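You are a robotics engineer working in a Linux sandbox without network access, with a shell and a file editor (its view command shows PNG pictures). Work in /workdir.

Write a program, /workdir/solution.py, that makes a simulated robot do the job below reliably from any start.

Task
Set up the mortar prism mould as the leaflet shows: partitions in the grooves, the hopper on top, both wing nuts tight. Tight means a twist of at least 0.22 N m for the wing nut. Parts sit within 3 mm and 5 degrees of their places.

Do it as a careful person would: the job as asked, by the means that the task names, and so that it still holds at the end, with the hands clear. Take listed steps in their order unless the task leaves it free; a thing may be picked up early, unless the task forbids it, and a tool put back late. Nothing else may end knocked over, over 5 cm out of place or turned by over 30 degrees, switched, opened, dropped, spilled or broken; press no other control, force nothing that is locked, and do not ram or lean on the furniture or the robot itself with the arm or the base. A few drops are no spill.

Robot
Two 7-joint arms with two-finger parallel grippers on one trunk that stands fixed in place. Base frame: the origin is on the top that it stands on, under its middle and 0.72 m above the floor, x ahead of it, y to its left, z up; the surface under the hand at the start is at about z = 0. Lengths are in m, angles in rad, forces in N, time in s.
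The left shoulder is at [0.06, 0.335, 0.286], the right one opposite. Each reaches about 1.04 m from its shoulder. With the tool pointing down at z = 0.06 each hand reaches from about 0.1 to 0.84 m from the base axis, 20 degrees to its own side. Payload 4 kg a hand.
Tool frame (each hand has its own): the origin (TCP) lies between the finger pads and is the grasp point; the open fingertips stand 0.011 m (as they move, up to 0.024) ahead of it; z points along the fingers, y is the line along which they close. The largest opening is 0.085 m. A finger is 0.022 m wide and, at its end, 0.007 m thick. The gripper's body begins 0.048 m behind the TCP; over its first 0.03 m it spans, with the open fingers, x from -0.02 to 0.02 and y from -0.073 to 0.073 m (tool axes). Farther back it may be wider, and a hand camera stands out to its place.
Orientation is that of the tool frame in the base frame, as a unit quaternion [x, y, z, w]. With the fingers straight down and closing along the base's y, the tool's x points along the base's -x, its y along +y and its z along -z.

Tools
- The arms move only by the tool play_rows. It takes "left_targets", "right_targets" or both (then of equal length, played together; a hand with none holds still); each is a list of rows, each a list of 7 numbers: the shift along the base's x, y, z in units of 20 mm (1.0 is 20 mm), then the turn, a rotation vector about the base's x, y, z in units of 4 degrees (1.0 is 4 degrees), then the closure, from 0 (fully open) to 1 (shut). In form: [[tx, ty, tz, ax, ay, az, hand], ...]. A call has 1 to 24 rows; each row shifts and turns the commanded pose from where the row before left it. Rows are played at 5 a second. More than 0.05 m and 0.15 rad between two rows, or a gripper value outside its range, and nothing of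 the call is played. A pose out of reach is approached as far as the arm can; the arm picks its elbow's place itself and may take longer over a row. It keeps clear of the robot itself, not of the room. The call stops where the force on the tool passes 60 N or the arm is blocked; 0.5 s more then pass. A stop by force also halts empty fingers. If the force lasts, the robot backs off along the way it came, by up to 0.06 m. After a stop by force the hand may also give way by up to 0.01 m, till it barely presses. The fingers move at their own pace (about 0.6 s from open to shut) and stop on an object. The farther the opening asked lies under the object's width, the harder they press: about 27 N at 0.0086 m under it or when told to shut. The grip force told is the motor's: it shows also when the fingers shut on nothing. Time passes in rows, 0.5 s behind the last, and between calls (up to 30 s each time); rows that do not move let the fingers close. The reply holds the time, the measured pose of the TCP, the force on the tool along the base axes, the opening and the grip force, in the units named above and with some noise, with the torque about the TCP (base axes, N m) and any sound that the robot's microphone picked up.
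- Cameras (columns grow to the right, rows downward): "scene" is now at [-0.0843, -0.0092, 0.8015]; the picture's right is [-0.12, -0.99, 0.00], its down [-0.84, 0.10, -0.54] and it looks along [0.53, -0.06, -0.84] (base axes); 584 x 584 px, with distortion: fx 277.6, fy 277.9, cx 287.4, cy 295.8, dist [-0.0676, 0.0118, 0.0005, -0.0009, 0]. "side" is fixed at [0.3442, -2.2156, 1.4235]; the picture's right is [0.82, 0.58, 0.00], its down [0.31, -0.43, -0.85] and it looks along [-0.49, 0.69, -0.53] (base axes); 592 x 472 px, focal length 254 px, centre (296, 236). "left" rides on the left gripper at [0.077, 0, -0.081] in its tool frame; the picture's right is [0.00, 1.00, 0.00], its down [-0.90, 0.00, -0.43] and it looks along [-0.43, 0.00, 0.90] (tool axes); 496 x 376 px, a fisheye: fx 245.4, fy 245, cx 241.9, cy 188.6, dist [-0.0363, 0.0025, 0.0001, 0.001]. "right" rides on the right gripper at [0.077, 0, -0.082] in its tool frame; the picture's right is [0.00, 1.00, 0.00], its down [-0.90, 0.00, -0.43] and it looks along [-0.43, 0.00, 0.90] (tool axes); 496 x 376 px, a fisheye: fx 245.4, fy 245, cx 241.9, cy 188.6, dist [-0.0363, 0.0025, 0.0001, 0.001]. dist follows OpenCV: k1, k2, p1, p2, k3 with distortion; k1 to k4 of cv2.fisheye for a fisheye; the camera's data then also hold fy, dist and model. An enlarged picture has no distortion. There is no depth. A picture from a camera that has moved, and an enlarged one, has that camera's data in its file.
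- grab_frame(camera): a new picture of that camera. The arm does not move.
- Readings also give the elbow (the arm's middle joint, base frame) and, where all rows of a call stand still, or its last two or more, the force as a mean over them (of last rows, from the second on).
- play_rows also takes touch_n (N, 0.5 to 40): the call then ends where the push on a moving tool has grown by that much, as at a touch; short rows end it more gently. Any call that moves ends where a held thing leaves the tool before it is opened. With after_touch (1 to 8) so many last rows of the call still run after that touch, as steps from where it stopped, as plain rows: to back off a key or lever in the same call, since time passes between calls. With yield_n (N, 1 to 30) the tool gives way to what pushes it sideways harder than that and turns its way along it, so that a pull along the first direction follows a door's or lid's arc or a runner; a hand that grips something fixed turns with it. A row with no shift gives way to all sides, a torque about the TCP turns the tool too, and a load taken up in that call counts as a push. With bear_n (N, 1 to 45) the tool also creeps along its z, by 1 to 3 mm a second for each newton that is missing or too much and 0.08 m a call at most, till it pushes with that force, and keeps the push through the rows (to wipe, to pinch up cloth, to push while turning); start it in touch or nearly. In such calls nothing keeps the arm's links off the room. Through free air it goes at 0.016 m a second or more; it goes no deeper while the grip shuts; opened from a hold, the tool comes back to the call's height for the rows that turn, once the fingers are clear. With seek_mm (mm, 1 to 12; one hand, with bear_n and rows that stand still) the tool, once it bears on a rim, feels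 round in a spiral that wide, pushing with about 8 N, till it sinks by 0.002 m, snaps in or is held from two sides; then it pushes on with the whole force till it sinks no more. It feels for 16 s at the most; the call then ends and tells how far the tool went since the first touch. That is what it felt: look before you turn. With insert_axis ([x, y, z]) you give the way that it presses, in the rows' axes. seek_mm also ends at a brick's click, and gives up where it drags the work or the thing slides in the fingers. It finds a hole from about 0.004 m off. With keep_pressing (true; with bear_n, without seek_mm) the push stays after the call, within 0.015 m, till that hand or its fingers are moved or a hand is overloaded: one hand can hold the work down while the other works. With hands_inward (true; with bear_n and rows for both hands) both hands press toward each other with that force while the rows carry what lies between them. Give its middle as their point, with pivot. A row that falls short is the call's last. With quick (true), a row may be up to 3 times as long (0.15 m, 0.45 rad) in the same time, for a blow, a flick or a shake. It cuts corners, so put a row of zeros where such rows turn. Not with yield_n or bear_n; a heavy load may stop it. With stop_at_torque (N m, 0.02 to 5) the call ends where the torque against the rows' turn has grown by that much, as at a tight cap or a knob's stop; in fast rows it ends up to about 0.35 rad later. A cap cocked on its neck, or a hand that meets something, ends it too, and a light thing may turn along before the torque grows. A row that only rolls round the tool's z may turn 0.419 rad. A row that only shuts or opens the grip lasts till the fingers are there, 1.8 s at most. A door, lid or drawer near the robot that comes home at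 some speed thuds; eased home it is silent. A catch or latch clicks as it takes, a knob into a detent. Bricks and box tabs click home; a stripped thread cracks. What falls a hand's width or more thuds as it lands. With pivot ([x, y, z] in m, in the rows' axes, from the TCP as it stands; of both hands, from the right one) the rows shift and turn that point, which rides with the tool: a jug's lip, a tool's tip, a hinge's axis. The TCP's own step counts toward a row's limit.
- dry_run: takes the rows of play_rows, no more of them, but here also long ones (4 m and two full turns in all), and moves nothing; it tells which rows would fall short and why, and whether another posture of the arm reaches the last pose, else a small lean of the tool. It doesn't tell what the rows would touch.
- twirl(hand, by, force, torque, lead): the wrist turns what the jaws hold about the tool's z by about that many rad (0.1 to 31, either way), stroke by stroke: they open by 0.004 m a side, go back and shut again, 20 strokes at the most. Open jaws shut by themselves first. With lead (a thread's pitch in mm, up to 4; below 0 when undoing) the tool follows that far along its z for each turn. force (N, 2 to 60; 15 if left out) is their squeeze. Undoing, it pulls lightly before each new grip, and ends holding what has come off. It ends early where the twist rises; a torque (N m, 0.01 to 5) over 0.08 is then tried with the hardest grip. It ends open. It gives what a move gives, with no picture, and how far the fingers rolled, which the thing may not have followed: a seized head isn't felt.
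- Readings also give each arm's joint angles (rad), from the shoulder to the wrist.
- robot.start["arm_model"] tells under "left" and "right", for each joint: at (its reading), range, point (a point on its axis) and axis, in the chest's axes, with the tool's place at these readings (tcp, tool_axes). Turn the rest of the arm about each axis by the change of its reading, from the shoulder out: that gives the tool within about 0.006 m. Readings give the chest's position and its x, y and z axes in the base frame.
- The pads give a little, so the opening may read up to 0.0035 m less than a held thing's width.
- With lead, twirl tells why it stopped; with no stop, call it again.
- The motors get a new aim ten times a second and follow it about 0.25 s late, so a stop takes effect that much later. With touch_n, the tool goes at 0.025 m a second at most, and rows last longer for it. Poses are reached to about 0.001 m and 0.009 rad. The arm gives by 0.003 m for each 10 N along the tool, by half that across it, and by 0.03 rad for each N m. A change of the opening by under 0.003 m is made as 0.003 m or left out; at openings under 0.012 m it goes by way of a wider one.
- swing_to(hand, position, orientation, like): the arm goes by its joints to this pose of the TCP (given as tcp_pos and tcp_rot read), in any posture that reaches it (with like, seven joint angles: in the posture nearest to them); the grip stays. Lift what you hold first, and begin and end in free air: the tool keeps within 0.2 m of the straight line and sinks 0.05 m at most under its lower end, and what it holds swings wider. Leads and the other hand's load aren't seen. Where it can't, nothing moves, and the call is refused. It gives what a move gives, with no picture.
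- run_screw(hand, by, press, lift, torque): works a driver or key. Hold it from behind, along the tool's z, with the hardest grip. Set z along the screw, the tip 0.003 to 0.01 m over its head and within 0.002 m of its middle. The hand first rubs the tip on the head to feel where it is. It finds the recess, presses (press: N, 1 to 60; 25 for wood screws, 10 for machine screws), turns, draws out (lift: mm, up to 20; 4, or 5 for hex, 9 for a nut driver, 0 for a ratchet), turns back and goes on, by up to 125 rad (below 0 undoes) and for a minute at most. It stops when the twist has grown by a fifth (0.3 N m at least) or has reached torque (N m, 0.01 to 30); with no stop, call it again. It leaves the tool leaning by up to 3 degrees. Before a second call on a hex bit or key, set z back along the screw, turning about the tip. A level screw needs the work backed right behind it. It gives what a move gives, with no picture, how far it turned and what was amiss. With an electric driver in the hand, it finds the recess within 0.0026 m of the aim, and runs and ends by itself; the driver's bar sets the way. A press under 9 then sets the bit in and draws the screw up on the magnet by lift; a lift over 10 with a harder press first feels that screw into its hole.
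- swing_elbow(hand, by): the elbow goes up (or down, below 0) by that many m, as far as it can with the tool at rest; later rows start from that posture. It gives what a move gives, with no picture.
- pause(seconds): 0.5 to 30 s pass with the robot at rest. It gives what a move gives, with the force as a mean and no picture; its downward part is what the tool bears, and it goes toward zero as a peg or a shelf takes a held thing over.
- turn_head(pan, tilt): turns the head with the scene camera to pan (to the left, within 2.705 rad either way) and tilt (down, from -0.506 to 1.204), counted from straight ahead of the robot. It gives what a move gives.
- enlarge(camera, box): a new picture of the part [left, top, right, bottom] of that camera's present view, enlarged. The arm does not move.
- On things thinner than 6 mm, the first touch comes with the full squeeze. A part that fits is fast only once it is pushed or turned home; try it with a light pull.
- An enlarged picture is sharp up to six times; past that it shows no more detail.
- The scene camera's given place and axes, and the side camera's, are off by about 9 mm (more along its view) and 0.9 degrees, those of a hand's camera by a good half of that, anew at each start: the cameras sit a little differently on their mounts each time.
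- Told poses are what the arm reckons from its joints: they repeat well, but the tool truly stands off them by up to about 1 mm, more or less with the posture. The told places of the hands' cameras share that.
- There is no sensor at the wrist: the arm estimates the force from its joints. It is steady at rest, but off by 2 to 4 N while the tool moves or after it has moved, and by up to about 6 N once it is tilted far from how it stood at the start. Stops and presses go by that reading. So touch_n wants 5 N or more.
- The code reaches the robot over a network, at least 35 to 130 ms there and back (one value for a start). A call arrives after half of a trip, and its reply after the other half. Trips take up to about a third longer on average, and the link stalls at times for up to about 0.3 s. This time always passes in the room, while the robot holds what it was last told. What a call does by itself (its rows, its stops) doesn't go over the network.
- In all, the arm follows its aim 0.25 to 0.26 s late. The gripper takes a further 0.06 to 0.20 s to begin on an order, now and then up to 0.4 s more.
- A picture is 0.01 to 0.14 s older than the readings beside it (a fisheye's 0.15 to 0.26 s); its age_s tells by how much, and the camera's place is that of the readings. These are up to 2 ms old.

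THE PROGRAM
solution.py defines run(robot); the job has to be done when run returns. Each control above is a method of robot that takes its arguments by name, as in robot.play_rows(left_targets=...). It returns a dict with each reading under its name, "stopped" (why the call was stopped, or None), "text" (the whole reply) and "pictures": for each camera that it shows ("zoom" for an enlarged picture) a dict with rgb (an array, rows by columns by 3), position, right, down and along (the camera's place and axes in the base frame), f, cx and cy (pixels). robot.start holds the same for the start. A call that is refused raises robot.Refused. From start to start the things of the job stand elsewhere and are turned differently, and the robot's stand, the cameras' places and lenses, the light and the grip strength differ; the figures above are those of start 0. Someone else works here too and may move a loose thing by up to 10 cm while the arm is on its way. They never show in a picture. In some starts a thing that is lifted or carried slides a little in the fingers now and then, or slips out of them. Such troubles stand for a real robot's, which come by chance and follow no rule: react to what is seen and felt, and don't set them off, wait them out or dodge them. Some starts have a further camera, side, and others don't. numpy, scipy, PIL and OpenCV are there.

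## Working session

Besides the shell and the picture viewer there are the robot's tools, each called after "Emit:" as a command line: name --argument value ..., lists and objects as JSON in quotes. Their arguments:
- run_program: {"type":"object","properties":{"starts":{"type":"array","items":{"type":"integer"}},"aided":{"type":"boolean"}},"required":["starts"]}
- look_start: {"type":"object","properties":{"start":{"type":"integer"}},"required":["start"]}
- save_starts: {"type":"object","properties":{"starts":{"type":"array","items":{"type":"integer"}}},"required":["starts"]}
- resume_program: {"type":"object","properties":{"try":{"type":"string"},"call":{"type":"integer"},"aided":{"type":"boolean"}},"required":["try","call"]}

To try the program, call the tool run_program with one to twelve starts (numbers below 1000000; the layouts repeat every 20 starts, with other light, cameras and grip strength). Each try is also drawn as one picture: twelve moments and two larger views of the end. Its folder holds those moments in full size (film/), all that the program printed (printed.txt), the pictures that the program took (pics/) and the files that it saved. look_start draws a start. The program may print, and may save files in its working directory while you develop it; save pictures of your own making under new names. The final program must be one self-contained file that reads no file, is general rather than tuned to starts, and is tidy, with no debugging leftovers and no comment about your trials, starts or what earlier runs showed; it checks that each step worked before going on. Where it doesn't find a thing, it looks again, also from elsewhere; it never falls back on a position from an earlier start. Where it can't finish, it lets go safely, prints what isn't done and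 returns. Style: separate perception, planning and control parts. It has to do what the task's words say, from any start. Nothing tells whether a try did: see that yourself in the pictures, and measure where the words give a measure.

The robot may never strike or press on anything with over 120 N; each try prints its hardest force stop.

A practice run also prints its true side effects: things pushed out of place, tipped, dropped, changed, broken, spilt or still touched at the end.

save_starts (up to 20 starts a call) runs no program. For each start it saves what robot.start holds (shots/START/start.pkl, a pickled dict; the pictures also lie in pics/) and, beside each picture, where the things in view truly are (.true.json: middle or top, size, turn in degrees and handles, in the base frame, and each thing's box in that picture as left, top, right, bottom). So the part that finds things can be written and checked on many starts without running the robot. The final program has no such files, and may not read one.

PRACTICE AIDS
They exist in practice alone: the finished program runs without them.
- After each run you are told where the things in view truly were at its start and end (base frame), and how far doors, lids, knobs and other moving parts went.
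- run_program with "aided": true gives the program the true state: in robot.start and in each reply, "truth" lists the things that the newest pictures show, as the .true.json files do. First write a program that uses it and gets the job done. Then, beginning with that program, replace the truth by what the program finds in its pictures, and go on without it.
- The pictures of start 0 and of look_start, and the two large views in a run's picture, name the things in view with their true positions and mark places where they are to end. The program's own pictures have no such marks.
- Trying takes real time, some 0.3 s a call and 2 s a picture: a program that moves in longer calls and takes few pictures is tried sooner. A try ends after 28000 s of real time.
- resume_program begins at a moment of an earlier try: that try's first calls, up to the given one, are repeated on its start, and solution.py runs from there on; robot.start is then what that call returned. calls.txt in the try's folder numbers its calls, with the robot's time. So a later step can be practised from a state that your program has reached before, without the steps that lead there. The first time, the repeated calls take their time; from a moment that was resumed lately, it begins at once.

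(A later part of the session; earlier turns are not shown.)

```bash
cd /workdir; ls; ls dev dev/src; wc -l dev/src/*.py dev/*.py; sed -n 168,178p runs/020_start8/calls.txt; cat dev/p5.py
```

```text
__pycache__
dev
pics
runs
shots
solution.py
start0
dev:
build.sh
cal0.pkl
cal1.pkl
dimfit.py
dv.py
kin.py
m1.py
m2.py
m3.py
m4.py
p1.py
p2.py
p3.py
p4.py
p5.py
plib.py
probe0.py
probe2.py
probe_lib.py
show.py
src
util.py

dev/src:
a_geom.py
b_solids.py
c_gripper.py
d_parts.py
e_view.py
p_kin.py
q_route.py
t_control.py
   93 dev/src/a_geom.py
  148 dev/src/b_solids.py
   89 dev/src/c_gripper.py
  106 dev/src/d_parts.py
  161 dev/src/e_view.py
   90 dev/src/p_kin.py
  189 dev/src/q_route.py
  105 dev/src/t_control.py
   34 dev/dimfit.py
   26 dev/dv.py
  178 dev/kin.py
   24 dev/m1.py
   25 dev/m2.py
   25 dev/m3.py
   15 dev/m4.py
   22 dev/p1.py
   40 dev/p2.py
   58 dev/p3.py
   15 dev/p4.py
   36 dev/p5.py
   27 dev/plib.py
    4 dev/probe0.py
   31 dev/probe2.py
   57 dev/probe_lib.py
   13 dev/show.py
   33 dev/util.py
 1644 total
168 294.9 s play_rows
169 295.9 s play_rows
170 296.0 s enlarge
171 296.9 s play_rows
172 297.8 s play_rows
173 301.0 s play_rows
174 302.0 s play_rows
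175 303.3 s play_rows
176 304.5 s play_rows
177 310.1 s play_rows
178 313.9 s play_rows
def tr(robot):
    t=robot.grab_frame(camera='right')['truth']
    t=t['things'] if isinstance(t,dict) else t
    say('   truth',[(x['centre'],x['yaw'],x['tilt'],x['foot_top_z']) for x in t if 'nut' in x['name']])
def setup(robot):
    s=P(robot); a=s.arms['right']; a.mount.error=small_motion(np.r_[np.array([-0.94,3.25,-1.57])*MM,np.array([-.36,-.34,-.05])*DEG])
    Tb=TB@small_motion([-.0001,.00115,0,0,0,.16*DEG])
    s.solids+=box(-.09,.09,-.094,.094,0,.052).at(Tb)+SHAPES['hopper'].solids.at(Tb@shift(0,0,0.052)@turn(Z,90*DEG))
    return s,a,Tb,SHAPES['wing nut']
def run(robot):
    s,a,Tb,N=setup(robot)
    T=flat_pose(.503,.003,.009,148*DEG)@turn(X,90*DEG)@shift(0,0,-.0125)
    s.jaw(a,0.058); s.go(a,down(0.47,-0.02,0.15,58)); s.still(a,1)
    v=a.look(corners(N,T)); f=fit_shape([v],N,T,[.002,1e-4,.002,1e-3,.05,1e-3],0.003); say('nut',six(inverse(T)@f.pose),f.support); T=f.pose
    g=pose((0,0,0.018),np.array([[0,0,1],[-1,0,0],[0,-1,0]]).T)
    G=T@g@shift(0,0,-(tip_ahead(0.042)-0.006))
    say('G',s.router(a).hand_gap([G]))
    s.go(a,moved(G,(0,0,.04)),[G]); s.move(a,G,touch_n=10); s.jaw(a,0); I=inverse(a.pose)@T; s.move(a,moved(G,(0,0,.13))); s.still(a,1)
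    v=a.look(corners(N,a.pose@I)); f=fit_shape([v],N,a.pose@I,[.002,.002,.002,.1,.03,.03],0.003); say('nut in hand',six(inverse(a.pose@I)@f.pose),f.support)
    for yaw in range(0,360,30):
        U=flat_pose(.38,-.39,0,yaw*DEG); Pl=moved(U@turn(X,22*DEG),(0,0,.0034))@inverse(I)
        if Pl[2,2]>0: Pl=moved(U@turn(X,-22*DEG),(0,0,.0034))@inverse(I)
        ro=s.router(a); say(yaw,ro.hand_gap([moved(Pl,(0,0,.005))]),Pl[2,2])
        if ro.hand_gap([moved(Pl,(0,0,.005))])[0]>0.004 and ro.route(a.joints,a.pose,moved(Pl,(0,0,.04)),[Pl]): break
    s.go(a,moved(Pl,(0,0,.04)),[Pl]); s.move(a,moved(Pl,(0,0,-.002)),touch_n=6); tr(robot); s.jaw(a,0.058); s.move(a,moved(a.pose,(0,0,.06))); tr(robot)
    s.jaw(a,0.034); s.go(a,down(.38,-.39,.09,yaw%180+90)); s.still(a,1)
    v=a.look(corners(N,U)); f=fit_shape([v],N,U,[.003,.003,1e-4,1e-3,1e-3,.1],0.006); say('upright',six(inverse(U)@f.pose),f.support); T=f.pose
    for k in (0,1):
        G=T@turn(Z,k*np.pi)@shift(0,0,0.003+tip_ahead(0.018))@DOWN
        if s.router(a).route(a.joints,a.pose,moved(G,(0,0,.03)),[G]): break
    s.go(a,moved(G,(0,0,.03)),[G]); s.move(a,G,touch_n=10); s.jaw(a,0); I=inverse(a.pose)@T; s.move(a,moved(G,(0,0,.13)))
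    H=down(*apply(Tb,(0,-STUD_Y,0))[:2],STUD_TOP+0.012+I[2,3],180)
    s.go(a,H); s.still(a,2); tr(robot)
    v=a.look(np.vstack([corners(N,a.pose@I),corners(N,moved(a.pose@I,(0,0,-.03)))]))
    f=fit_shape([v],N,a.pose@I,[.002,.002,.002,.02,.02,.05],0.003); say('nut in hand',six(inverse(a.pose)@f.pose),f.support,f.sigma*1000)
    say(a.joints)
```

```bash
cd /workdir/dev; cat src/a_geom.py src/b_solids.py src/c_gripper.py src/d_parts.py
```

```text
import itertools

import cv2
import numpy as np
from scipy import ndimage
from scipy.optimize import least_squares
from scipy.spatial.transform import Rotation

# ======================================================================
# Geometry: poses are 4 x 4 matrices, lengths in m, angles in rad
# ======================================================================

MM = 0.001
DEG = np.pi / 180
X, Y, Z = np.eye(3)


def unit(v):
    v = np.asarray(v, float)
    return v / np.maximum(np.linalg.norm(v, axis=-1, keepdims=True), 1e-12)


def wrap(angle, period=2 * np.pi):
    return (angle + period / 2) % period - period / 2


def pose(position=(0, 0, 0), rotation=None):
    T = np.eye(4)
    T[:3, 3] = position
    if rotation is not None:
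        T[:3, :3] = rotation
    return T


def shift(x=0.0, y=0.0, z=0.0):
    return pose((x, y, z))


def turn(axis, angle):
    return pose(rotation=Rotation.from_rotvec(unit(axis) * angle).as_matrix())


def flat_pose(x, y, z, yaw):
    return shift(x, y, z) @ turn(Z, yaw)


def small_motion(six):
    """The pose for a shift and a rotation vector."""
    return pose(six[:3], Rotation.from_rotvec(six[3:6]).as_matrix())


def inverse(T):
    return pose(-T[:3, :3].T @ T[:3, 3], T[:3, :3].T)


def apply(T, points):
    return np.asarray(points, float) @ T[:3, :3].T + T[:3, 3]


def moved(T, by):
    """T shifted along the base axes."""
    return pose(by) @ T


def rotation_between(A, B):
    """The rotation vector, in base axes, that turns pose A into pose B."""
    return Rotation.from_matrix(B[:3, :3] @ A[:3, :3].T).as_rotvec()


def distance(A, B):
    return float(np.linalg.norm(A[:3, 3] - B[:3, 3]))


def angle_between(A, B):
    return float(np.linalg.norm(rotation_between(A, B)))


def blend(A, B, share):
    R = Rotation.from_rotvec(share * rotation_between(A, B)).as_matrix() @ A[:3, :3]
    return pose(A[:3, 3] + share * (B[:3, 3] - A[:3, 3]), R)


def yaw_of(T):
    return float(np.arctan2(T[1, 0], T[0, 0]))


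def tilt_of(T):
    """The angle between the pose's z and the vertical."""
    return float(np.arccos(np.clip(T[2, 2], -1, 1)))


# The tool pointing down, with its camera on the side of the base's +x.
DOWN = turn(X, np.pi)


class Solids:
    """A set of boxes and upright cylinders, each with its own pose."""

    def __init__(self, poses=(), halves=(), rounds=()):
        self.poses = np.array(poses, float).reshape(-1, 4, 4)
        self.halves = np.array(halves, float).reshape(-1, 3)
        self.rounds = np.array(rounds, bool)

    def __add__(self, other):
        return Solids(np.concatenate([self.poses, other.poses]),
                      np.concatenate([self.halves, other.halves]),
                      np.concatenate([self.rounds, other.rounds]))

    def __len__(self):
        return len(self.poses)

    def at(self, T):
        return Solids(T @ self.poses, self.halves, self.rounds)

    def grown(self, by):
        return Solids(self.poses, self.halves + by, self.rounds)

    def only(self, keep):
        return Solids(self.poses[keep], self.halves[keep], self.rounds[keep])

    def _local(self, points):
        return (points[None] - self.poses[:, None, :3, 3]) @ self.poses[:, :3, :3]

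    def gaps(self, points):
        """Signed distances, one row for each solid and one column for each point."""
        local = np.abs(self._local(points))
        over = local - self.halves[:, None]
        if self.rounds.any():
            radial = np.hypot(local[self.rounds, :, 0], local[self.rounds, :, 1])
            over[self.rounds, :, 0] = radial - self.halves[self.rounds, :1]
            over[self.rounds, :, 1] = -1.0
        a, b, c = over[..., 0], over[..., 1], over[..., 2]
        outside = np.sqrt(np.maximum(a, 0) ** 2 + np.maximum(b, 0) ** 2 + np.maximum(c, 0) ** 2)
        return outside + np.minimum(np.maximum(np.maximum(a, b), c), 0)

    def hide(self, points, eye):
        """Which points lie behind a solid, seen from the eye."""
        if not len(self):
            return np.zeros(len(points), bool)
        start = self._local(eye[None])
        way = self._local(points) - start
        way = np.where(np.abs(way) < 1e-9, 1e-9, way)
        a, b = (-self.halves[:, None] - start) / way, (self.halves[:, None] - start) / way
        enter, leave = np.minimum(a, b).max(axis=2), np.maximum(a, b).min(axis=2)
        if self.rounds.any():
            s, w = start[self.rounds, :, :2], way[self.rounds, :, :2]
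            square = (w * w).sum(2)
            middle = -(s * w).sum(2) / square
            rest = middle ** 2 - ((s * s).sum(2) - self.halves[self.rounds, :1] ** 2) / square
            half = np.where(rest > 0, np.sqrt(np.abs(rest)), -1.0)
            enter[self.rounds] = np.maximum(enter[self.rounds], middle - half)
            leave[self.rounds] = np.minimum(leave[self.rounds], middle + half)
        return ((enter < leave) & (enter < 1) & (leave > 0)).any(axis=0)


def box(x0, x1, y0, y1, z0, z1):
    low, high = np.sort([[x0, y0, z0], [x1, y1, z1]], axis=0)
    return Solids([pose((low + high) / 2)], [(high - low) / 2], [False])


def cylinder(x, y, radius, z0, z1):
    return Solids([shift(x, y, (z0 + z1) / 2)], [(radius, radius, abs(z1 - z0) / 2)], [True])


def union(solids):
    return sum(solids, Solids())


class Shape:
    """A rigid thing: its solids, and the edges by which it is seen.

    An edge point is a row of place, tangent, outward direction and weight.
    """

    def __init__(self, solids):
        self.solids, self.rows, self.shafts = solids, np.empty((0, 10)), []

    @property
    def points(self):
        return self.rows[:, :3]

    @staticmethod
    def _rows(points, tangents, outward, weight):
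        return np.hstack([points, np.broadcast_to(tangents, points.shape),
                          np.broadcast_to(outward, points.shape), np.full((len(points), 1), weight)])

    def line(self, a, b, step=3 * MM, weight=1.0, outward=(0, 0, 0)):
        a, b = np.array(a, float), np.array(b, float)
        n = max(3, round(np.linalg.norm(b - a) / step))
        points = a + np.linspace(1, n, n)[:, None] / (n + 1) * (b - a)
        self.rows = np.vstack([self.rows, self._rows(points, unit(b - a), outward, weight)])

    def outline(self, corners, step=3 * MM, weight=1.0):
        """A level polygon, anticlockwise round the material."""
        for a, b in zip(corners, corners[1:] + corners[:1]):
            self.line(a, b, step, weight, np.cross(unit(np.subtract(b, a)), Z))

    def rectangle(self, x0, x1, y0, y1, z, step=3 * MM, weight=1.0):
        self.outline([(x0, y0, z), (x1, y0, z), (x1, y1, z), (x0, y1, z)], step, weight)

    def circle(self, x, y, radius, z, n=16, weight=1.0, facing=1):
        a = np.arange(n) * 2 * np.pi / n
        out = np.stack([np.cos(a), np.sin(a), 0 * a], axis=1)
        ring = self._rows((x, y, z) + radius * out, np.cross(Z, out), facing * out, weight)
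        self.rows = np.vstack([self.rows, ring])

    def hole(self, x, y, radius, z, n=16, weight=1.0):
        self.circle(x, y, radius, z, n, weight, facing=-1)

    def shaft(self, x, y, radius, z0, z1, n=8, weight=1.0):
        """The two outlines of an upright cylinder, which depend on the viewpoint."""
        self.shafts.append((np.array([x, y, 0.0]), radius, np.linspace(z0, z1, n + 2)[1:-1], weight))

    def edges(self, eye):
        """The edge points for an eye in the shape's own frame."""
        rows = [self.rows]
        for foot, radius, heights, weight in self.shafts:
            away = np.hypot(*(eye - foot)[:2])
            if away > 1.5 * radius:
                bearing = np.arctan2(eye[1] - foot[1], eye[0] - foot[0])
                for a in bearing + np.array([-1, 1]) * np.arccos(radius / away):
                    out = np.array([np.cos(a), np.sin(a), 0])
                    rows.append(self._rows(foot + radius * out + heights[:, None] * Z, Z, out, weight))
        return np.vstack(rows)


class Group:
    """Several shapes that are fitted as one rigid thing."""

    def __init__(self, members):
        self.members = members
        self.solids = union(shape.solids.at(T) for shape, T in members)
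        self.points = np.vstack([apply(T, shape.points) for shape, T in members])

    def edges(self, eye):
        placed = []
        for shape, T in self.members:
            rows = shape.edges(apply(inverse(T), eye))
            placed.append(np.hstack([apply(T, rows[:, :3]), rows[:, 3:6] @ T[:3, :3].T,
                                     rows[:, 6:9] @ T[:3, :3].T, rows[:, 9:]]))
        return np.vstack(placed)


# ======================================================================
# The gripper, in its tool frame
# ======================================================================

FULL_OPENING = 0.085
PAD_LENGTH, PAD_HALF_WIDTH, PAD_THICKNESS = 0.0375, 0.011, 0.0075


def finger_joints(opening):
    """(y, z) of the joints of one finger's linkage: inner, pad, outer, elbow and drive."""
    inner, drive = np.array([0.0132, -0.0775]), np.array([0.0306, -0.0835])
    lean = np.arcsin((opening / 2 + PAD_THICKNESS - inner[0]) / 0.0575)
    pad = inner + 0.0575 * np.array([np.sin(lean), np.cos(lean)])
    swing = 0.570 - lean
    elbow = drive + 0.0318 * np.array([np.cos(swing), np.sin(swing)])
    return inner, pad, pad + (0.018, -0.0065), elbow, drive


def tip_ahead(opening):
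    """How far the fingertips stand ahead of the TCP."""
    return finger_joints(opening)[1][1] + 0.0445


def gripper_solids(opening):
    """The fingers and the palm, as they hide things from the hand's camera."""
    inner, pad, outer, elbow, drive = finger_joints(opening)
    tip, near = tip_ahead(opening), opening / 2

    def link(a, b, half_width):
        length = np.linalg.norm(b - a) / 2 + 0.007
        slope = turn(X, np.arctan2(b[1] - a[1], b[0] - a[0]))
        return box(-half_width, half_width, -length, length, -0.007, 0.007).at(shift(0, *(a + b) / 2) @ slope)

    finger = union([box(-PAD_HALF_WIDTH, PAD_HALF_WIDTH, near, near + PAD_THICKNESS, tip - PAD_LENGTH, tip),
                    box(-0.011, 0.011, near, near + 0.014, pad[1], tip - 0.015),
                    link(inner, pad, 0.0195), link(pad, outer, 0.0135),
                    link(outer, elbow, 0.0135), link(elbow, drive, 0.0135)])
    return finger + finger.at(turn(Z, np.pi)) + box(-0.0375, 0.0375, -0.043, 0.043, -0.14, -0.066)


class Spheres:
    """A moving body as a cloud of spheres, for clearance checks."""

    def __init__(self, centres=(), radii=()):
        self.centres = np.array(centres, float).reshape(-1, 3)
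        self.radii = np.zeros(len(self.centres)) + radii

    def __add__(self, other):
        return Spheres(np.vstack([self.centres, other.centres]), np.concatenate([self.radii, other.radii]))

    def at(self, T):
        return Spheres(apply(T, self.centres), self.radii)


def lattice(xs, ys, zs):
    return np.array(list(itertools.product(xs, ys, zs)))


def gripper_spheres(opening):
    """The whole hand: fingers, palm and camera."""
    inner, pad, outer, elbow, drive = finger_joints(opening)
    tip, near, r = tip_ahead(opening), opening / 2, PAD_THICKNESS / 2

    def link(a, b, half_width, n):
        xs = np.linspace(0.007 - half_width, half_width - 0.007, 2 + (half_width > 0.015))
        return Spheres([(x, y, z) for y, z in np.linspace(a, b, n) for x in xs], 0.0072)

    finger = (Spheres(lattice(np.linspace(-0.0075, 0.0075, 4), [near + r], tip - np.linspace(r, 0.034, 6)), r)
              + Spheres(lattice([-0.011, 0, 0.011], [near, near + PAD_THICKNESS], [tip]), 0.0)
              + link((near + 0.007, tip - 0.022), pad, 0.012, 3) + link(inner, pad, 0.0195, 5)
              + link(outer, elbow, 0.0135, 5) + link(elbow, drive, 0.0135, 3))
    palm = (Spheres(lattice([-0.02, 0.02], [-0.025, 0, 0.025], [-0.083]), 0.02)
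            + Spheres(lattice([0], [0], [-0.105, -0.13]), 0.043))
    camera = (Spheres(lattice([0.055, 0.08], [-0.015, 0.015], [-0.095]), 0.02)
              + Spheres(lattice([0.058], [-0.026, 0, 0.026], [-0.153]), 0.026)
              + Spheres(lattice([-0.04], [0], [-0.115]), 0.022))
    return finger + finger.at(turn(Z, np.pi)) + palm + camera


def covering_spheres(solids, step=0.02):
    """Spheres that roughly cover the solids."""
    cover = Spheres()
    for T, half in zip(solids.poses, solids.halves):
        counts = np.ceil(2 * half / step).astype(int)
        ticks = [(np.arange(n) + 0.5) * 2 * h / n - h for h, n in zip(half, counts)]
        cover += Spheres(apply(T, lattice(*ticks)), np.linalg.norm(half / counts))
    return cover


# ======================================================================
# The parts of the kit
# ======================================================================

BASE_HALF, BASE_TOP = (0.100, 0.145), 0.012
PIN_X, PIN_Y, PIN_TOP = 0.050, 0.087, 0.0263
STUD_Y, STUD_TOP, COLLAR_TOP = 0.128, 0.095, 0.0512
PLATE_HEIGHT = 0.040
GROOVES, GROOVE_WIDTH, GROOVE_DEPTH = (-0.075, -0.025, 0.025, 0.075), 0.0114, 0.0036
HOPPER_HEIGHT, EAR_THICKNESS = 0.028, 0.006
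SLEEVE_HEIGHT, SLEEVE_RADIUS = 0.026, 0.011
HUB_HEIGHT, HUB_RADIUS, NUT_HEIGHT, NUT_SPAN = 0.013, 0.009, 0.025, 0.042
WING = [(0.009, 0.003), (0.0138, 0.0043), (0.021, 0.015), (0.0205, 0.023), (0.0155, 0.025), (0.009, 0.0135)]


def base_shape():
    """The base plate. Origin: on the table under its middle; the studs lie along y."""
    hx, hy = BASE_HALF
    shape = Shape(box(-hx, hx, -hy, hy, 0, BASE_TOP - 0.5 * MM))
    shape.rectangle(-hx + 0.6 * MM, hx - 0.6 * MM, -hy + 0.6 * MM, hy - 0.6 * MM, BASE_TOP, 5 * MM, 0.4)
    for b in (-1, 1):
        y = b * STUD_Y
        shape.solids += cylinder(0, y, 0.008, 0, COLLAR_TOP) + cylinder(0, y, 0.004, 0, STUD_TOP - MM)
        shape.circle(0, y, 0.0031, STUD_TOP, 12)
        shape.circle(0, y, 0.008, COLLAR_TOP, 24)
        shape.shaft(0, y, 0.004, COLLAR_TOP, STUD_TOP, 12)
        shape.shaft(0, y, 0.008, BASE_TOP, COLLAR_TOP, 6, 0.5)
        for a in (-1, 1):
            shape.solids += cylinder(a * PIN_X, b * PIN_Y, 0.003, 0, PIN_TOP - 2 * MM)
            shape.circle(a * PIN_X, b * PIN_Y, 0.0017, PIN_TOP, 12)
            shape.circle(a * 0.085, b * 0.130, 0.00335, 0.0145, 16)
            shape.hole(a * 0.085, b * 0.130, 0.0016, 0.0145, 8)
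    return shape


def plate_shape(length, thickness, grooved):
    """A plate. Origin: its middle; x runs along it, z up, and any grooves face +y."""
    hx, hy, hz = length / 2, thickness / 2, PLATE_HEIGHT / 2
    corners = [(-hx, hy), (-hx, -hy), (hx, -hy), (hx, hy)]
    solids = box(-hx, hx, -hy, hy - grooved * GROOVE_DEPTH, -hz, hz)
    if grooved:
        for x in GROOVES[::-1]:
            a, b = x + GROOVE_WIDTH / 2, x - GROOVE_WIDTH / 2
            solids += box(corners[-1][0], a, 0, hy, -hz, hz)
            corners += [(a, hy), (a, hy - GROOVE_DEPTH), (b, hy - GROOVE_DEPTH), (b, hy)]
        solids += box(corners[-1][0], -hx, 0, hy, -hz, hz)
    shape = Shape(solids)
    for z in (-hz, hz):
        shape.outline([(x, y, z) for x, y in corners], 2.5 * MM)
        for x in (-PIN_X, PIN_X) if grooved else ():
            shape.hole(x, 0, 0.0034, z, 20)
    for x, y in corners:
        shape.line((x, y, -hz), (x, y, hz), 5 * MM, 0.6)
    shape.half = np.array([hx, hy, hz])
    return shape


def hopper_shape():
    """The hopper. Origin: the middle of its underside; the ears lie along x."""
    top, ear = HOPPER_HEIGHT, EAR_THICKNESS
    shape = Shape(union(box(a * 0.080, a * 0.086, -0.076, 0.076, 0, top)
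                        + box(-0.086, 0.086, a * 0.070, a * 0.076, 0, top)
                        + box(-0.086, 0.086, a * 0.022, a * 0.028, 0, top)
                        + box(a * 0.086, a * 0.142, -0.014, 0.014, 0, ear) for a in (-1, 1)))
    shape.rectangle(-0.086, 0.086, -0.076, 0.076, top - 0.3 * MM, 5 * MM)
    for y0, y1 in ((-0.070, -0.028), (-0.022, 0.022), (0.028, 0.070)):
        shape.rectangle(0.080, -0.080, y0, y1, top - 0.3 * MM, 5 * MM)
    for a in (-1, 1):
        for b in (-1, 1):
            shape.line((a * 0.086, b * 0.0138, ear), (a * 0.142, b * 0.0138, ear))
        shape.line((a * 0.1418, -0.014, ear), (a * 0.1418, 0.014, ear))
        shape.hole(a * STUD_Y, 0, 0.005, ear, 20)
    return shape


def sleeve_shape():
    """A sleeve. Origin: its middle; z is its axis."""
    half = SLEEVE_HEIGHT / 2
    shape = Shape(cylinder(0, 0, SLEEVE_RADIUS, -half, half))
    for z in (-half, half):
        shape.circle(0, 0, SLEEVE_RADIUS - 0.1 * MM, z, 40)
        shape.hole(0, 0, 0.0056, z, 20, 0.5)
    shape.shaft(0, 0, SLEEVE_RADIUS, -half, half, 10)
    return shape


def nut_shape():
    """A wing nut. Origin: the middle of its underside; z is its axis, the wings lie along x."""
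    wing = (box(-0.0035, 0.0035, -0.0022, 0.0022, -0.0095, 0.0095).at(shift(0.0145, 0, 0.014) @ turn(Y, 0.54))
            + box(0.016, 0.0205, -0.0022, 0.0022, 0.015, 0.023))
    shape = Shape(cylinder(0, 0, HUB_RADIUS, 0, HUB_HEIGHT) + wing + wing.at(turn(Z, np.pi)))
    for z in (0, HUB_HEIGHT):
        shape.circle(0, 0, HUB_RADIUS - 0.1 * MM, z, 32)
        shape.hole(0, 0, 0.005, z, 20, 0.7)
    shape.shaft(0, 0, HUB_RADIUS, 0, HUB_HEIGHT, 6)
    for a, y in itertools.product((-1, 1), (-0.0017, 0.0017)):
        for (x0, z0), (x1, z1) in zip(WING, WING[1:]):
            shape.line((a * x0, y, z0), (a * x1, y, z1), 1.5 * MM, 0.7)
    return shape


BASE = base_shape()
SHAPES = {"end plate": plate_shape(0.180, 0.014, True), "partition": plate_shape(0.166, 0.010, False),
          "hopper": hopper_shape(), "sleeve": sleeve_shape(), "wing nut": nut_shape()}
```

```bash
cd /workdir/dev; cat src/e_view.py src/p_kin.py
```

```text
# ======================================================================
# Perception: pictures, and fitting a shape's edges to them
# ======================================================================


class Mount:
    """How a camera truly sits, as a correction to its told pose."""

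    def __init__(self):
        self.error = np.eye(4)


class View:
    """One picture with its camera. `blinds` are solids in front of the lens (the fingers)."""

    def __init__(self, picture, mount, blinds=None):
        self.rgb = np.asarray(picture["rgb"])
        self.height, self.width = self.rgb.shape[:2]
        axes = np.array([picture["right"], picture["down"], picture["along"]]).T
        self.told = pose(picture["position"], Rotation.from_matrix(axes).as_matrix())
        self.mount = mount
        self.blinds = blinds if blinds is not None else Solids()
        self.f = np.array([picture["f"], picture.get("fy", picture["f"])])
        self.centre = np.array([picture["cx"], picture["cy"]])
        self.model, self.dist = picture.get("model"), picture.get("dist")
        if self.model is None:
            self.centre = self.centre - 0.5
        self.smooth = cv2.GaussianBlur(self.rgb.astype(np.float32), (0, 0), 0.7)
        self.tone = np.log(self.smooth + 25)

    @property
    def camera(self):
        return self.told @ self.mount.error

    @property
    def eye(self):
        return self.camera[:3, 3]

    def project(self, points, camera=None):
        p = apply(inverse(self.camera if camera is None else camera), points)
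        if self.model == "fisheye":
            radius = np.maximum(np.hypot(p[..., 0], p[..., 1]), 1e-9)
            angle = np.arctan2(radius, p[..., 2])
            bent = angle * np.polyval([*self.dist[::-1], 1], angle ** 2)
            flat = p[..., :2] * np.where(angle < 1.0, bent / radius, 1e4)[..., None]
        else:
            flat = p[..., :2] / np.maximum(p[..., 2:], 1e-4)
            if self.model == "radial":
                square = np.minimum((flat ** 2).sum(-1, keepdims=True), 3.0)
                flat = flat * (1 + square * (self.dist[0] + square * self.dist[1]))
        return self.centre + self.f * flat

    def inside(self, pixels, border=2):
        return ((pixels > border) & (pixels < (self.width - 1 - border, self.height - 1 - border))).all(-1)

    def sees(self, points, others=None):
        """Which of the points are in the picture and not hidden."""
        seen = self.inside(self.project(points))
        screens = self.blinds if others is None else self.blinds + others
        seen[seen] = ~screens.hide(points[seen], self.eye)
        return seen


def sample(image, pixels):
    """The image at a two-dimensional array of pixel places."""
    pixels = np.clip(pixels, -9, 9999).astype(np.float32)
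    return cv2.remap(image, pixels[..., 0], pixels[..., 1], cv2.INTER_LINEAR, borderMode=cv2.BORDER_REPLICATE)


class EdgeProfiles:
    """The picture's edge strength across each visible edge point of a shape."""

    STEPS = np.arange(-20, 21)

    def __init__(self, view, shape, T, reach, others):
        rows = shape.edges(apply(inverse(T), view.eye))
        screens = shape.solids.grown(-0.3 * MM).at(T) + others.grown(0.5 * MM)
        rows = rows[view.sees(apply(T, rows[:, :3]), screens)]
        self.points, tangents, self.outward, self.weights = rows[:, :3], rows[:, 3:6], rows[:, 6:9], rows[:, 9]
        self.view, self.count = view, len(rows)
        if not self.count:
            return
        placed = apply(T, self.points)
        self.pixels = view.project(placed)
        along = unit(view.project(apply(T, self.points + 0.1 * MM * tangents)) - self.pixels)
        self.normals = along[:, ::-1] * (1, -1)
        self.scale = view.f[0] / np.maximum(apply(inverse(view.camera), placed)[:, 2], 0.02)
        stride = np.maximum(reach * self.scale / 14, 0.5)
        self.offsets = stride[:, None] * self.STEPS
        across = self.pixels[:, None] + self.offsets[..., None] * self.normals[:, None]
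        span = np.maximum(stride, 1.0)[:, None, None] * self.normals[:, None]
        slope = sum(sample(view.tone, across + span + side * along[:, None])
                    - sample(view.tone, across - span + side * along[:, None]) for side in (-1.5, 0, 1.5)) / 3
        strength = np.sqrt((slope ** 2).mean(axis=2))
        before, after = np.roll(strength, 1, axis=1), np.roll(strength, -1, axis=1)
        peak = (strength > before) & (strength >= after) & view.inside(across)
        peak[:, [0, -1]] = False
        bend = np.minimum(before - 2 * strength + after, -1e-6)
        self.offsets = self.offsets + peak * stride[:, None] * 0.5 * (before - after) / bend
        self.peaks = peak * strength ** 2 / (strength ** 2 + 0.07 ** 2) * (0.5 + 0.5 * np.minimum(strength / 0.4, 1))

    def shifts(self, T, swell, camera=None):
        """How far, in pixels, each edge point moves across its edge under another pose."""
        points = apply(T, self.points + swell * self.outward)
        return ((self.view.project(points, camera) - self.pixels) * self.normals).sum(1)


class Fit:
    """A fitted pose, the share of its edges that the pictures show, and its uncertainty."""

    def __init__(self, T, support=0.0, count=0, sigma=np.full(6, np.inf)):
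        self.pose, self.support, self.count, self.sigma = T, support, count, sigma


def fit_shape(views, shape, guess, sigma, reach, others=None, mount=None, prior=None):
    """Fit a shape's pose, and a camera's mount if given, to the edges in the views.

    The pose may leave `prior` (the guess by default) by about `sigma`: three shifts and three
    turns in its own frame. Edges are sought as far as `reach` from their guessed places. Bevels
    and glare make a thing look a little thinner or thicker, so that swell is fitted too.
    """
    others = Solids() if others is None else others
    prior = guess if prior is None else prior
    sigma = np.array([*sigma, *([5 * MM] * 3 + [0.7 * DEG] * 3 if mount else []), 0.3 * MM])
    poses = [inverse(prior) @ guess] + ([mount.error] if mount else [])
    x = np.concatenate([np.r_[T[:3, 3], Rotation.from_matrix(T[:3, :3]).as_rotvec()] for T in poses] + [[0.0]])

    def shifts(profiles, x):
        T = prior @ small_motion(x)
        error = small_motion(x[6:]) if mount else None
        return np.concatenate([p.shifts(T, x[-1], p.view.told @ error if p.view.mount is mount else None)
                               for p in profiles])

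    for window in (reach, max(reach / 2.5, 0.6 * MM), 0.5 * MM):
        profiles = [EdgeProfiles(v, shape, prior @ small_motion(x), window, others) for v in views]
        profiles = [p for p in profiles if p.count]
        if not profiles:
            return Fit(guess)
        now = shifts(profiles, x)
        J = np.stack([(shifts(profiles, x + step) - now) / 1e-5 for step in 1e-5 * np.eye(len(x))], axis=1)
        offsets, peaks, scale, weights = (np.concatenate([getattr(p, name) for p in profiles])
                                          for name in ("offsets", "peaks", "scale", "weights"))
        offsets = offsets - now[:, None]
        noise = np.hypot(0.5, 0.15 * MM * scale)
        change = np.zeros(len(x))
        for width in np.geomspace(0.7 * window, 0.25 * window, 8):
            spread = np.hypot(noise, width * scale)
            likely = peaks * np.exp(-0.5 * ((offsets - (J @ change)[:, None]) / spread[:, None]) ** 2)
            total = likely.sum(1)
            target = (likely * offsets).sum(1) / np.maximum(total, 1e-9)
            trust = weights * total / (total + 0.15) / spread ** 2 / 4
            normal = (J.T * trust) @ J + np.diag(sigma ** -2.0)
            change = np.linalg.solve(normal, J.T @ (trust * target) - x / sigma ** 2)
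        x = x + change
        if mount:
            mount.error = small_motion(x[6:])
    close = np.abs(offsets - (J @ change)[:, None]) < 2.2 * noise[:, None]
    support = np.average(np.minimum((peaks * close).max(1) / 0.4, 1), weights=weights)
    return Fit(prior @ small_motion(x), float(support), len(weights), np.sqrt(np.diag(np.linalg.inv(normal)))[:6])


# ======================================================================
# Planning: the arms' kinematics, clearances and routes
# ======================================================================


class Kinematics:
    """One 7-joint arm, from the robot's own account of its joints."""

    def __init__(self, model, chest):
        self.at = np.array(model["at"])
        self.limits = np.array(model["range"])
        self.points = apply(chest, model["point"])
        self.axes = unit(np.array(model["axis"]) @ chest[:3, :3].T)
        tool = Rotation.from_matrix(np.array(model["tool_axes"]).T).as_matrix()
        self.tool = chest @ pose(model["tcp"], tool)
        upright, points, axes = (a[0] for a in self.forward(np.zeros((1, 7))))
        self.signs = np.sign(axes[:, 1] + axes[:, 2])
        self.shoulder = np.array([points[0, 0], points[0, 1], points[1, 2]])
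        self.upper = points[3, 2] - points[1, 2]
        self.fore = points[5, 2] - points[3, 2]
        self.hand = upright[2, 3] - points[5, 2]
        self.upright = upright[:3, :3]

    def forward(self, q):
        """Tool poses, joint points and joint axes for rows of joint angles."""
        n = len(q)
        R, t = np.tile(np.eye(3), (n, 1, 1)), np.zeros((n, 3))
        points, axes = np.empty((n, 7, 3)), np.empty((n, 7, 3))
        for j in range(7):
            points[:, j] = R @ self.points[j] + t
            axes[:, j] = R @ self.axes[j]
            K = np.cross(np.eye(3), self.axes[j])
            angle = (q[:, j] - self.at[j])[:, None, None]
            R = R @ (np.eye(3) + np.sin(angle) * K + (1 - np.cos(angle)) * (K @ K))
            t = points[:, j] - R @ self.points[j]
        T = np.tile(np.eye(4), (n, 1, 1))
        T[:, :3, :3] = R @ self.tool[:3, :3]
        T[:, :3, 3] = R @ self.tool[:3, 3] + t
        return T, points, axes

    def settle(self, q, T, steps=4):
        """The least change of the joints q that brings the tool to T, and the error left."""
        q = np.array(q, float)
        for step in range(steps + 1):
            now, points, axes = self.forward(q)
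            spin = Rotation.from_matrix(T[..., :3, :3] @ now[:, :3, :3].transpose(0, 2, 1))
            error = np.hstack([T[..., :3, 3] - now[:, :3, 3], spin.as_rotvec()])
            if step == steps:
                return q, np.linalg.norm(error, axis=1)
            J = np.concatenate([np.cross(axes, now[:, None, :3, 3] - points), axes], axis=2)
            gram = J.transpose(0, 2, 1) @ J + 1e-4 * np.eye(6)
            q += (J @ np.linalg.solve(gram, error[..., None]))[..., 0]

    def margin(self, q):
        """How far the joints are from their nearest limit."""
        return np.minimum(q - self.limits[:, 0], self.limits[:, 1] - q).min(axis=-1)

    def postures(self, T, swivels):
        """Joint angles that reach T with the elbow swung that far from its highest place."""
        to_wrist = T[:3, 3] - self.hand * T[:3, 2] - self.shoulder
        reach = np.linalg.norm(to_wrist)
        bend = (reach ** 2 - self.upper ** 2 - self.fore ** 2) / (2 * self.upper * self.fore)
        if abs(bend) > 0.985:
            return np.empty((0, 7))
        way = to_wrist / reach
        up = unit(Z - way[2] * way)
        along = (reach ** 2 + self.upper ** 2 - self.fore ** 2) / (2 * reach)
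        out = np.cos(swivels)[:, None] * up + np.sin(swivels)[:, None] * np.cross(way, up)
        elbow = along * way + np.sqrt(self.upper ** 2 - along ** 2) * out
        upper, fore = unit(elbow), unit(to_wrist - elbow)
        hinge = unit(np.cross(upper, fore))
        first = np.stack([np.cross(hinge, upper), hinge, upper], axis=2)
        second = np.stack([np.cross(hinge, fore), hinge, fore], axis=2)
        last = second.transpose(0, 2, 1) @ T[:3, :3] @ self.upright.T

        def angles(R, side):
            return np.stack([np.arctan2(side * R[:, 1, 2], side * R[:, 0, 2]),
                             side * np.arccos(np.clip(R[:, 2, 2], -1, 1)),
                             np.arctan2(side * R[:, 2, 1], -side * R[:, 2, 0])], axis=1)

        elbows = np.full((len(swivels), 1), np.arccos(bend))
        q = np.vstack([np.hstack([angles(first, a), elbows, angles(last, b)])
                       for a in (1, -1) for b in (1, -1)]) * self.signs
        q = q[self.margin(q) > 0]
        if not len(q):
            return q
        q, error = self.settle(q, T, 3)
        return q[(error < 0.001) & (self.margin(q) > 0)]
```

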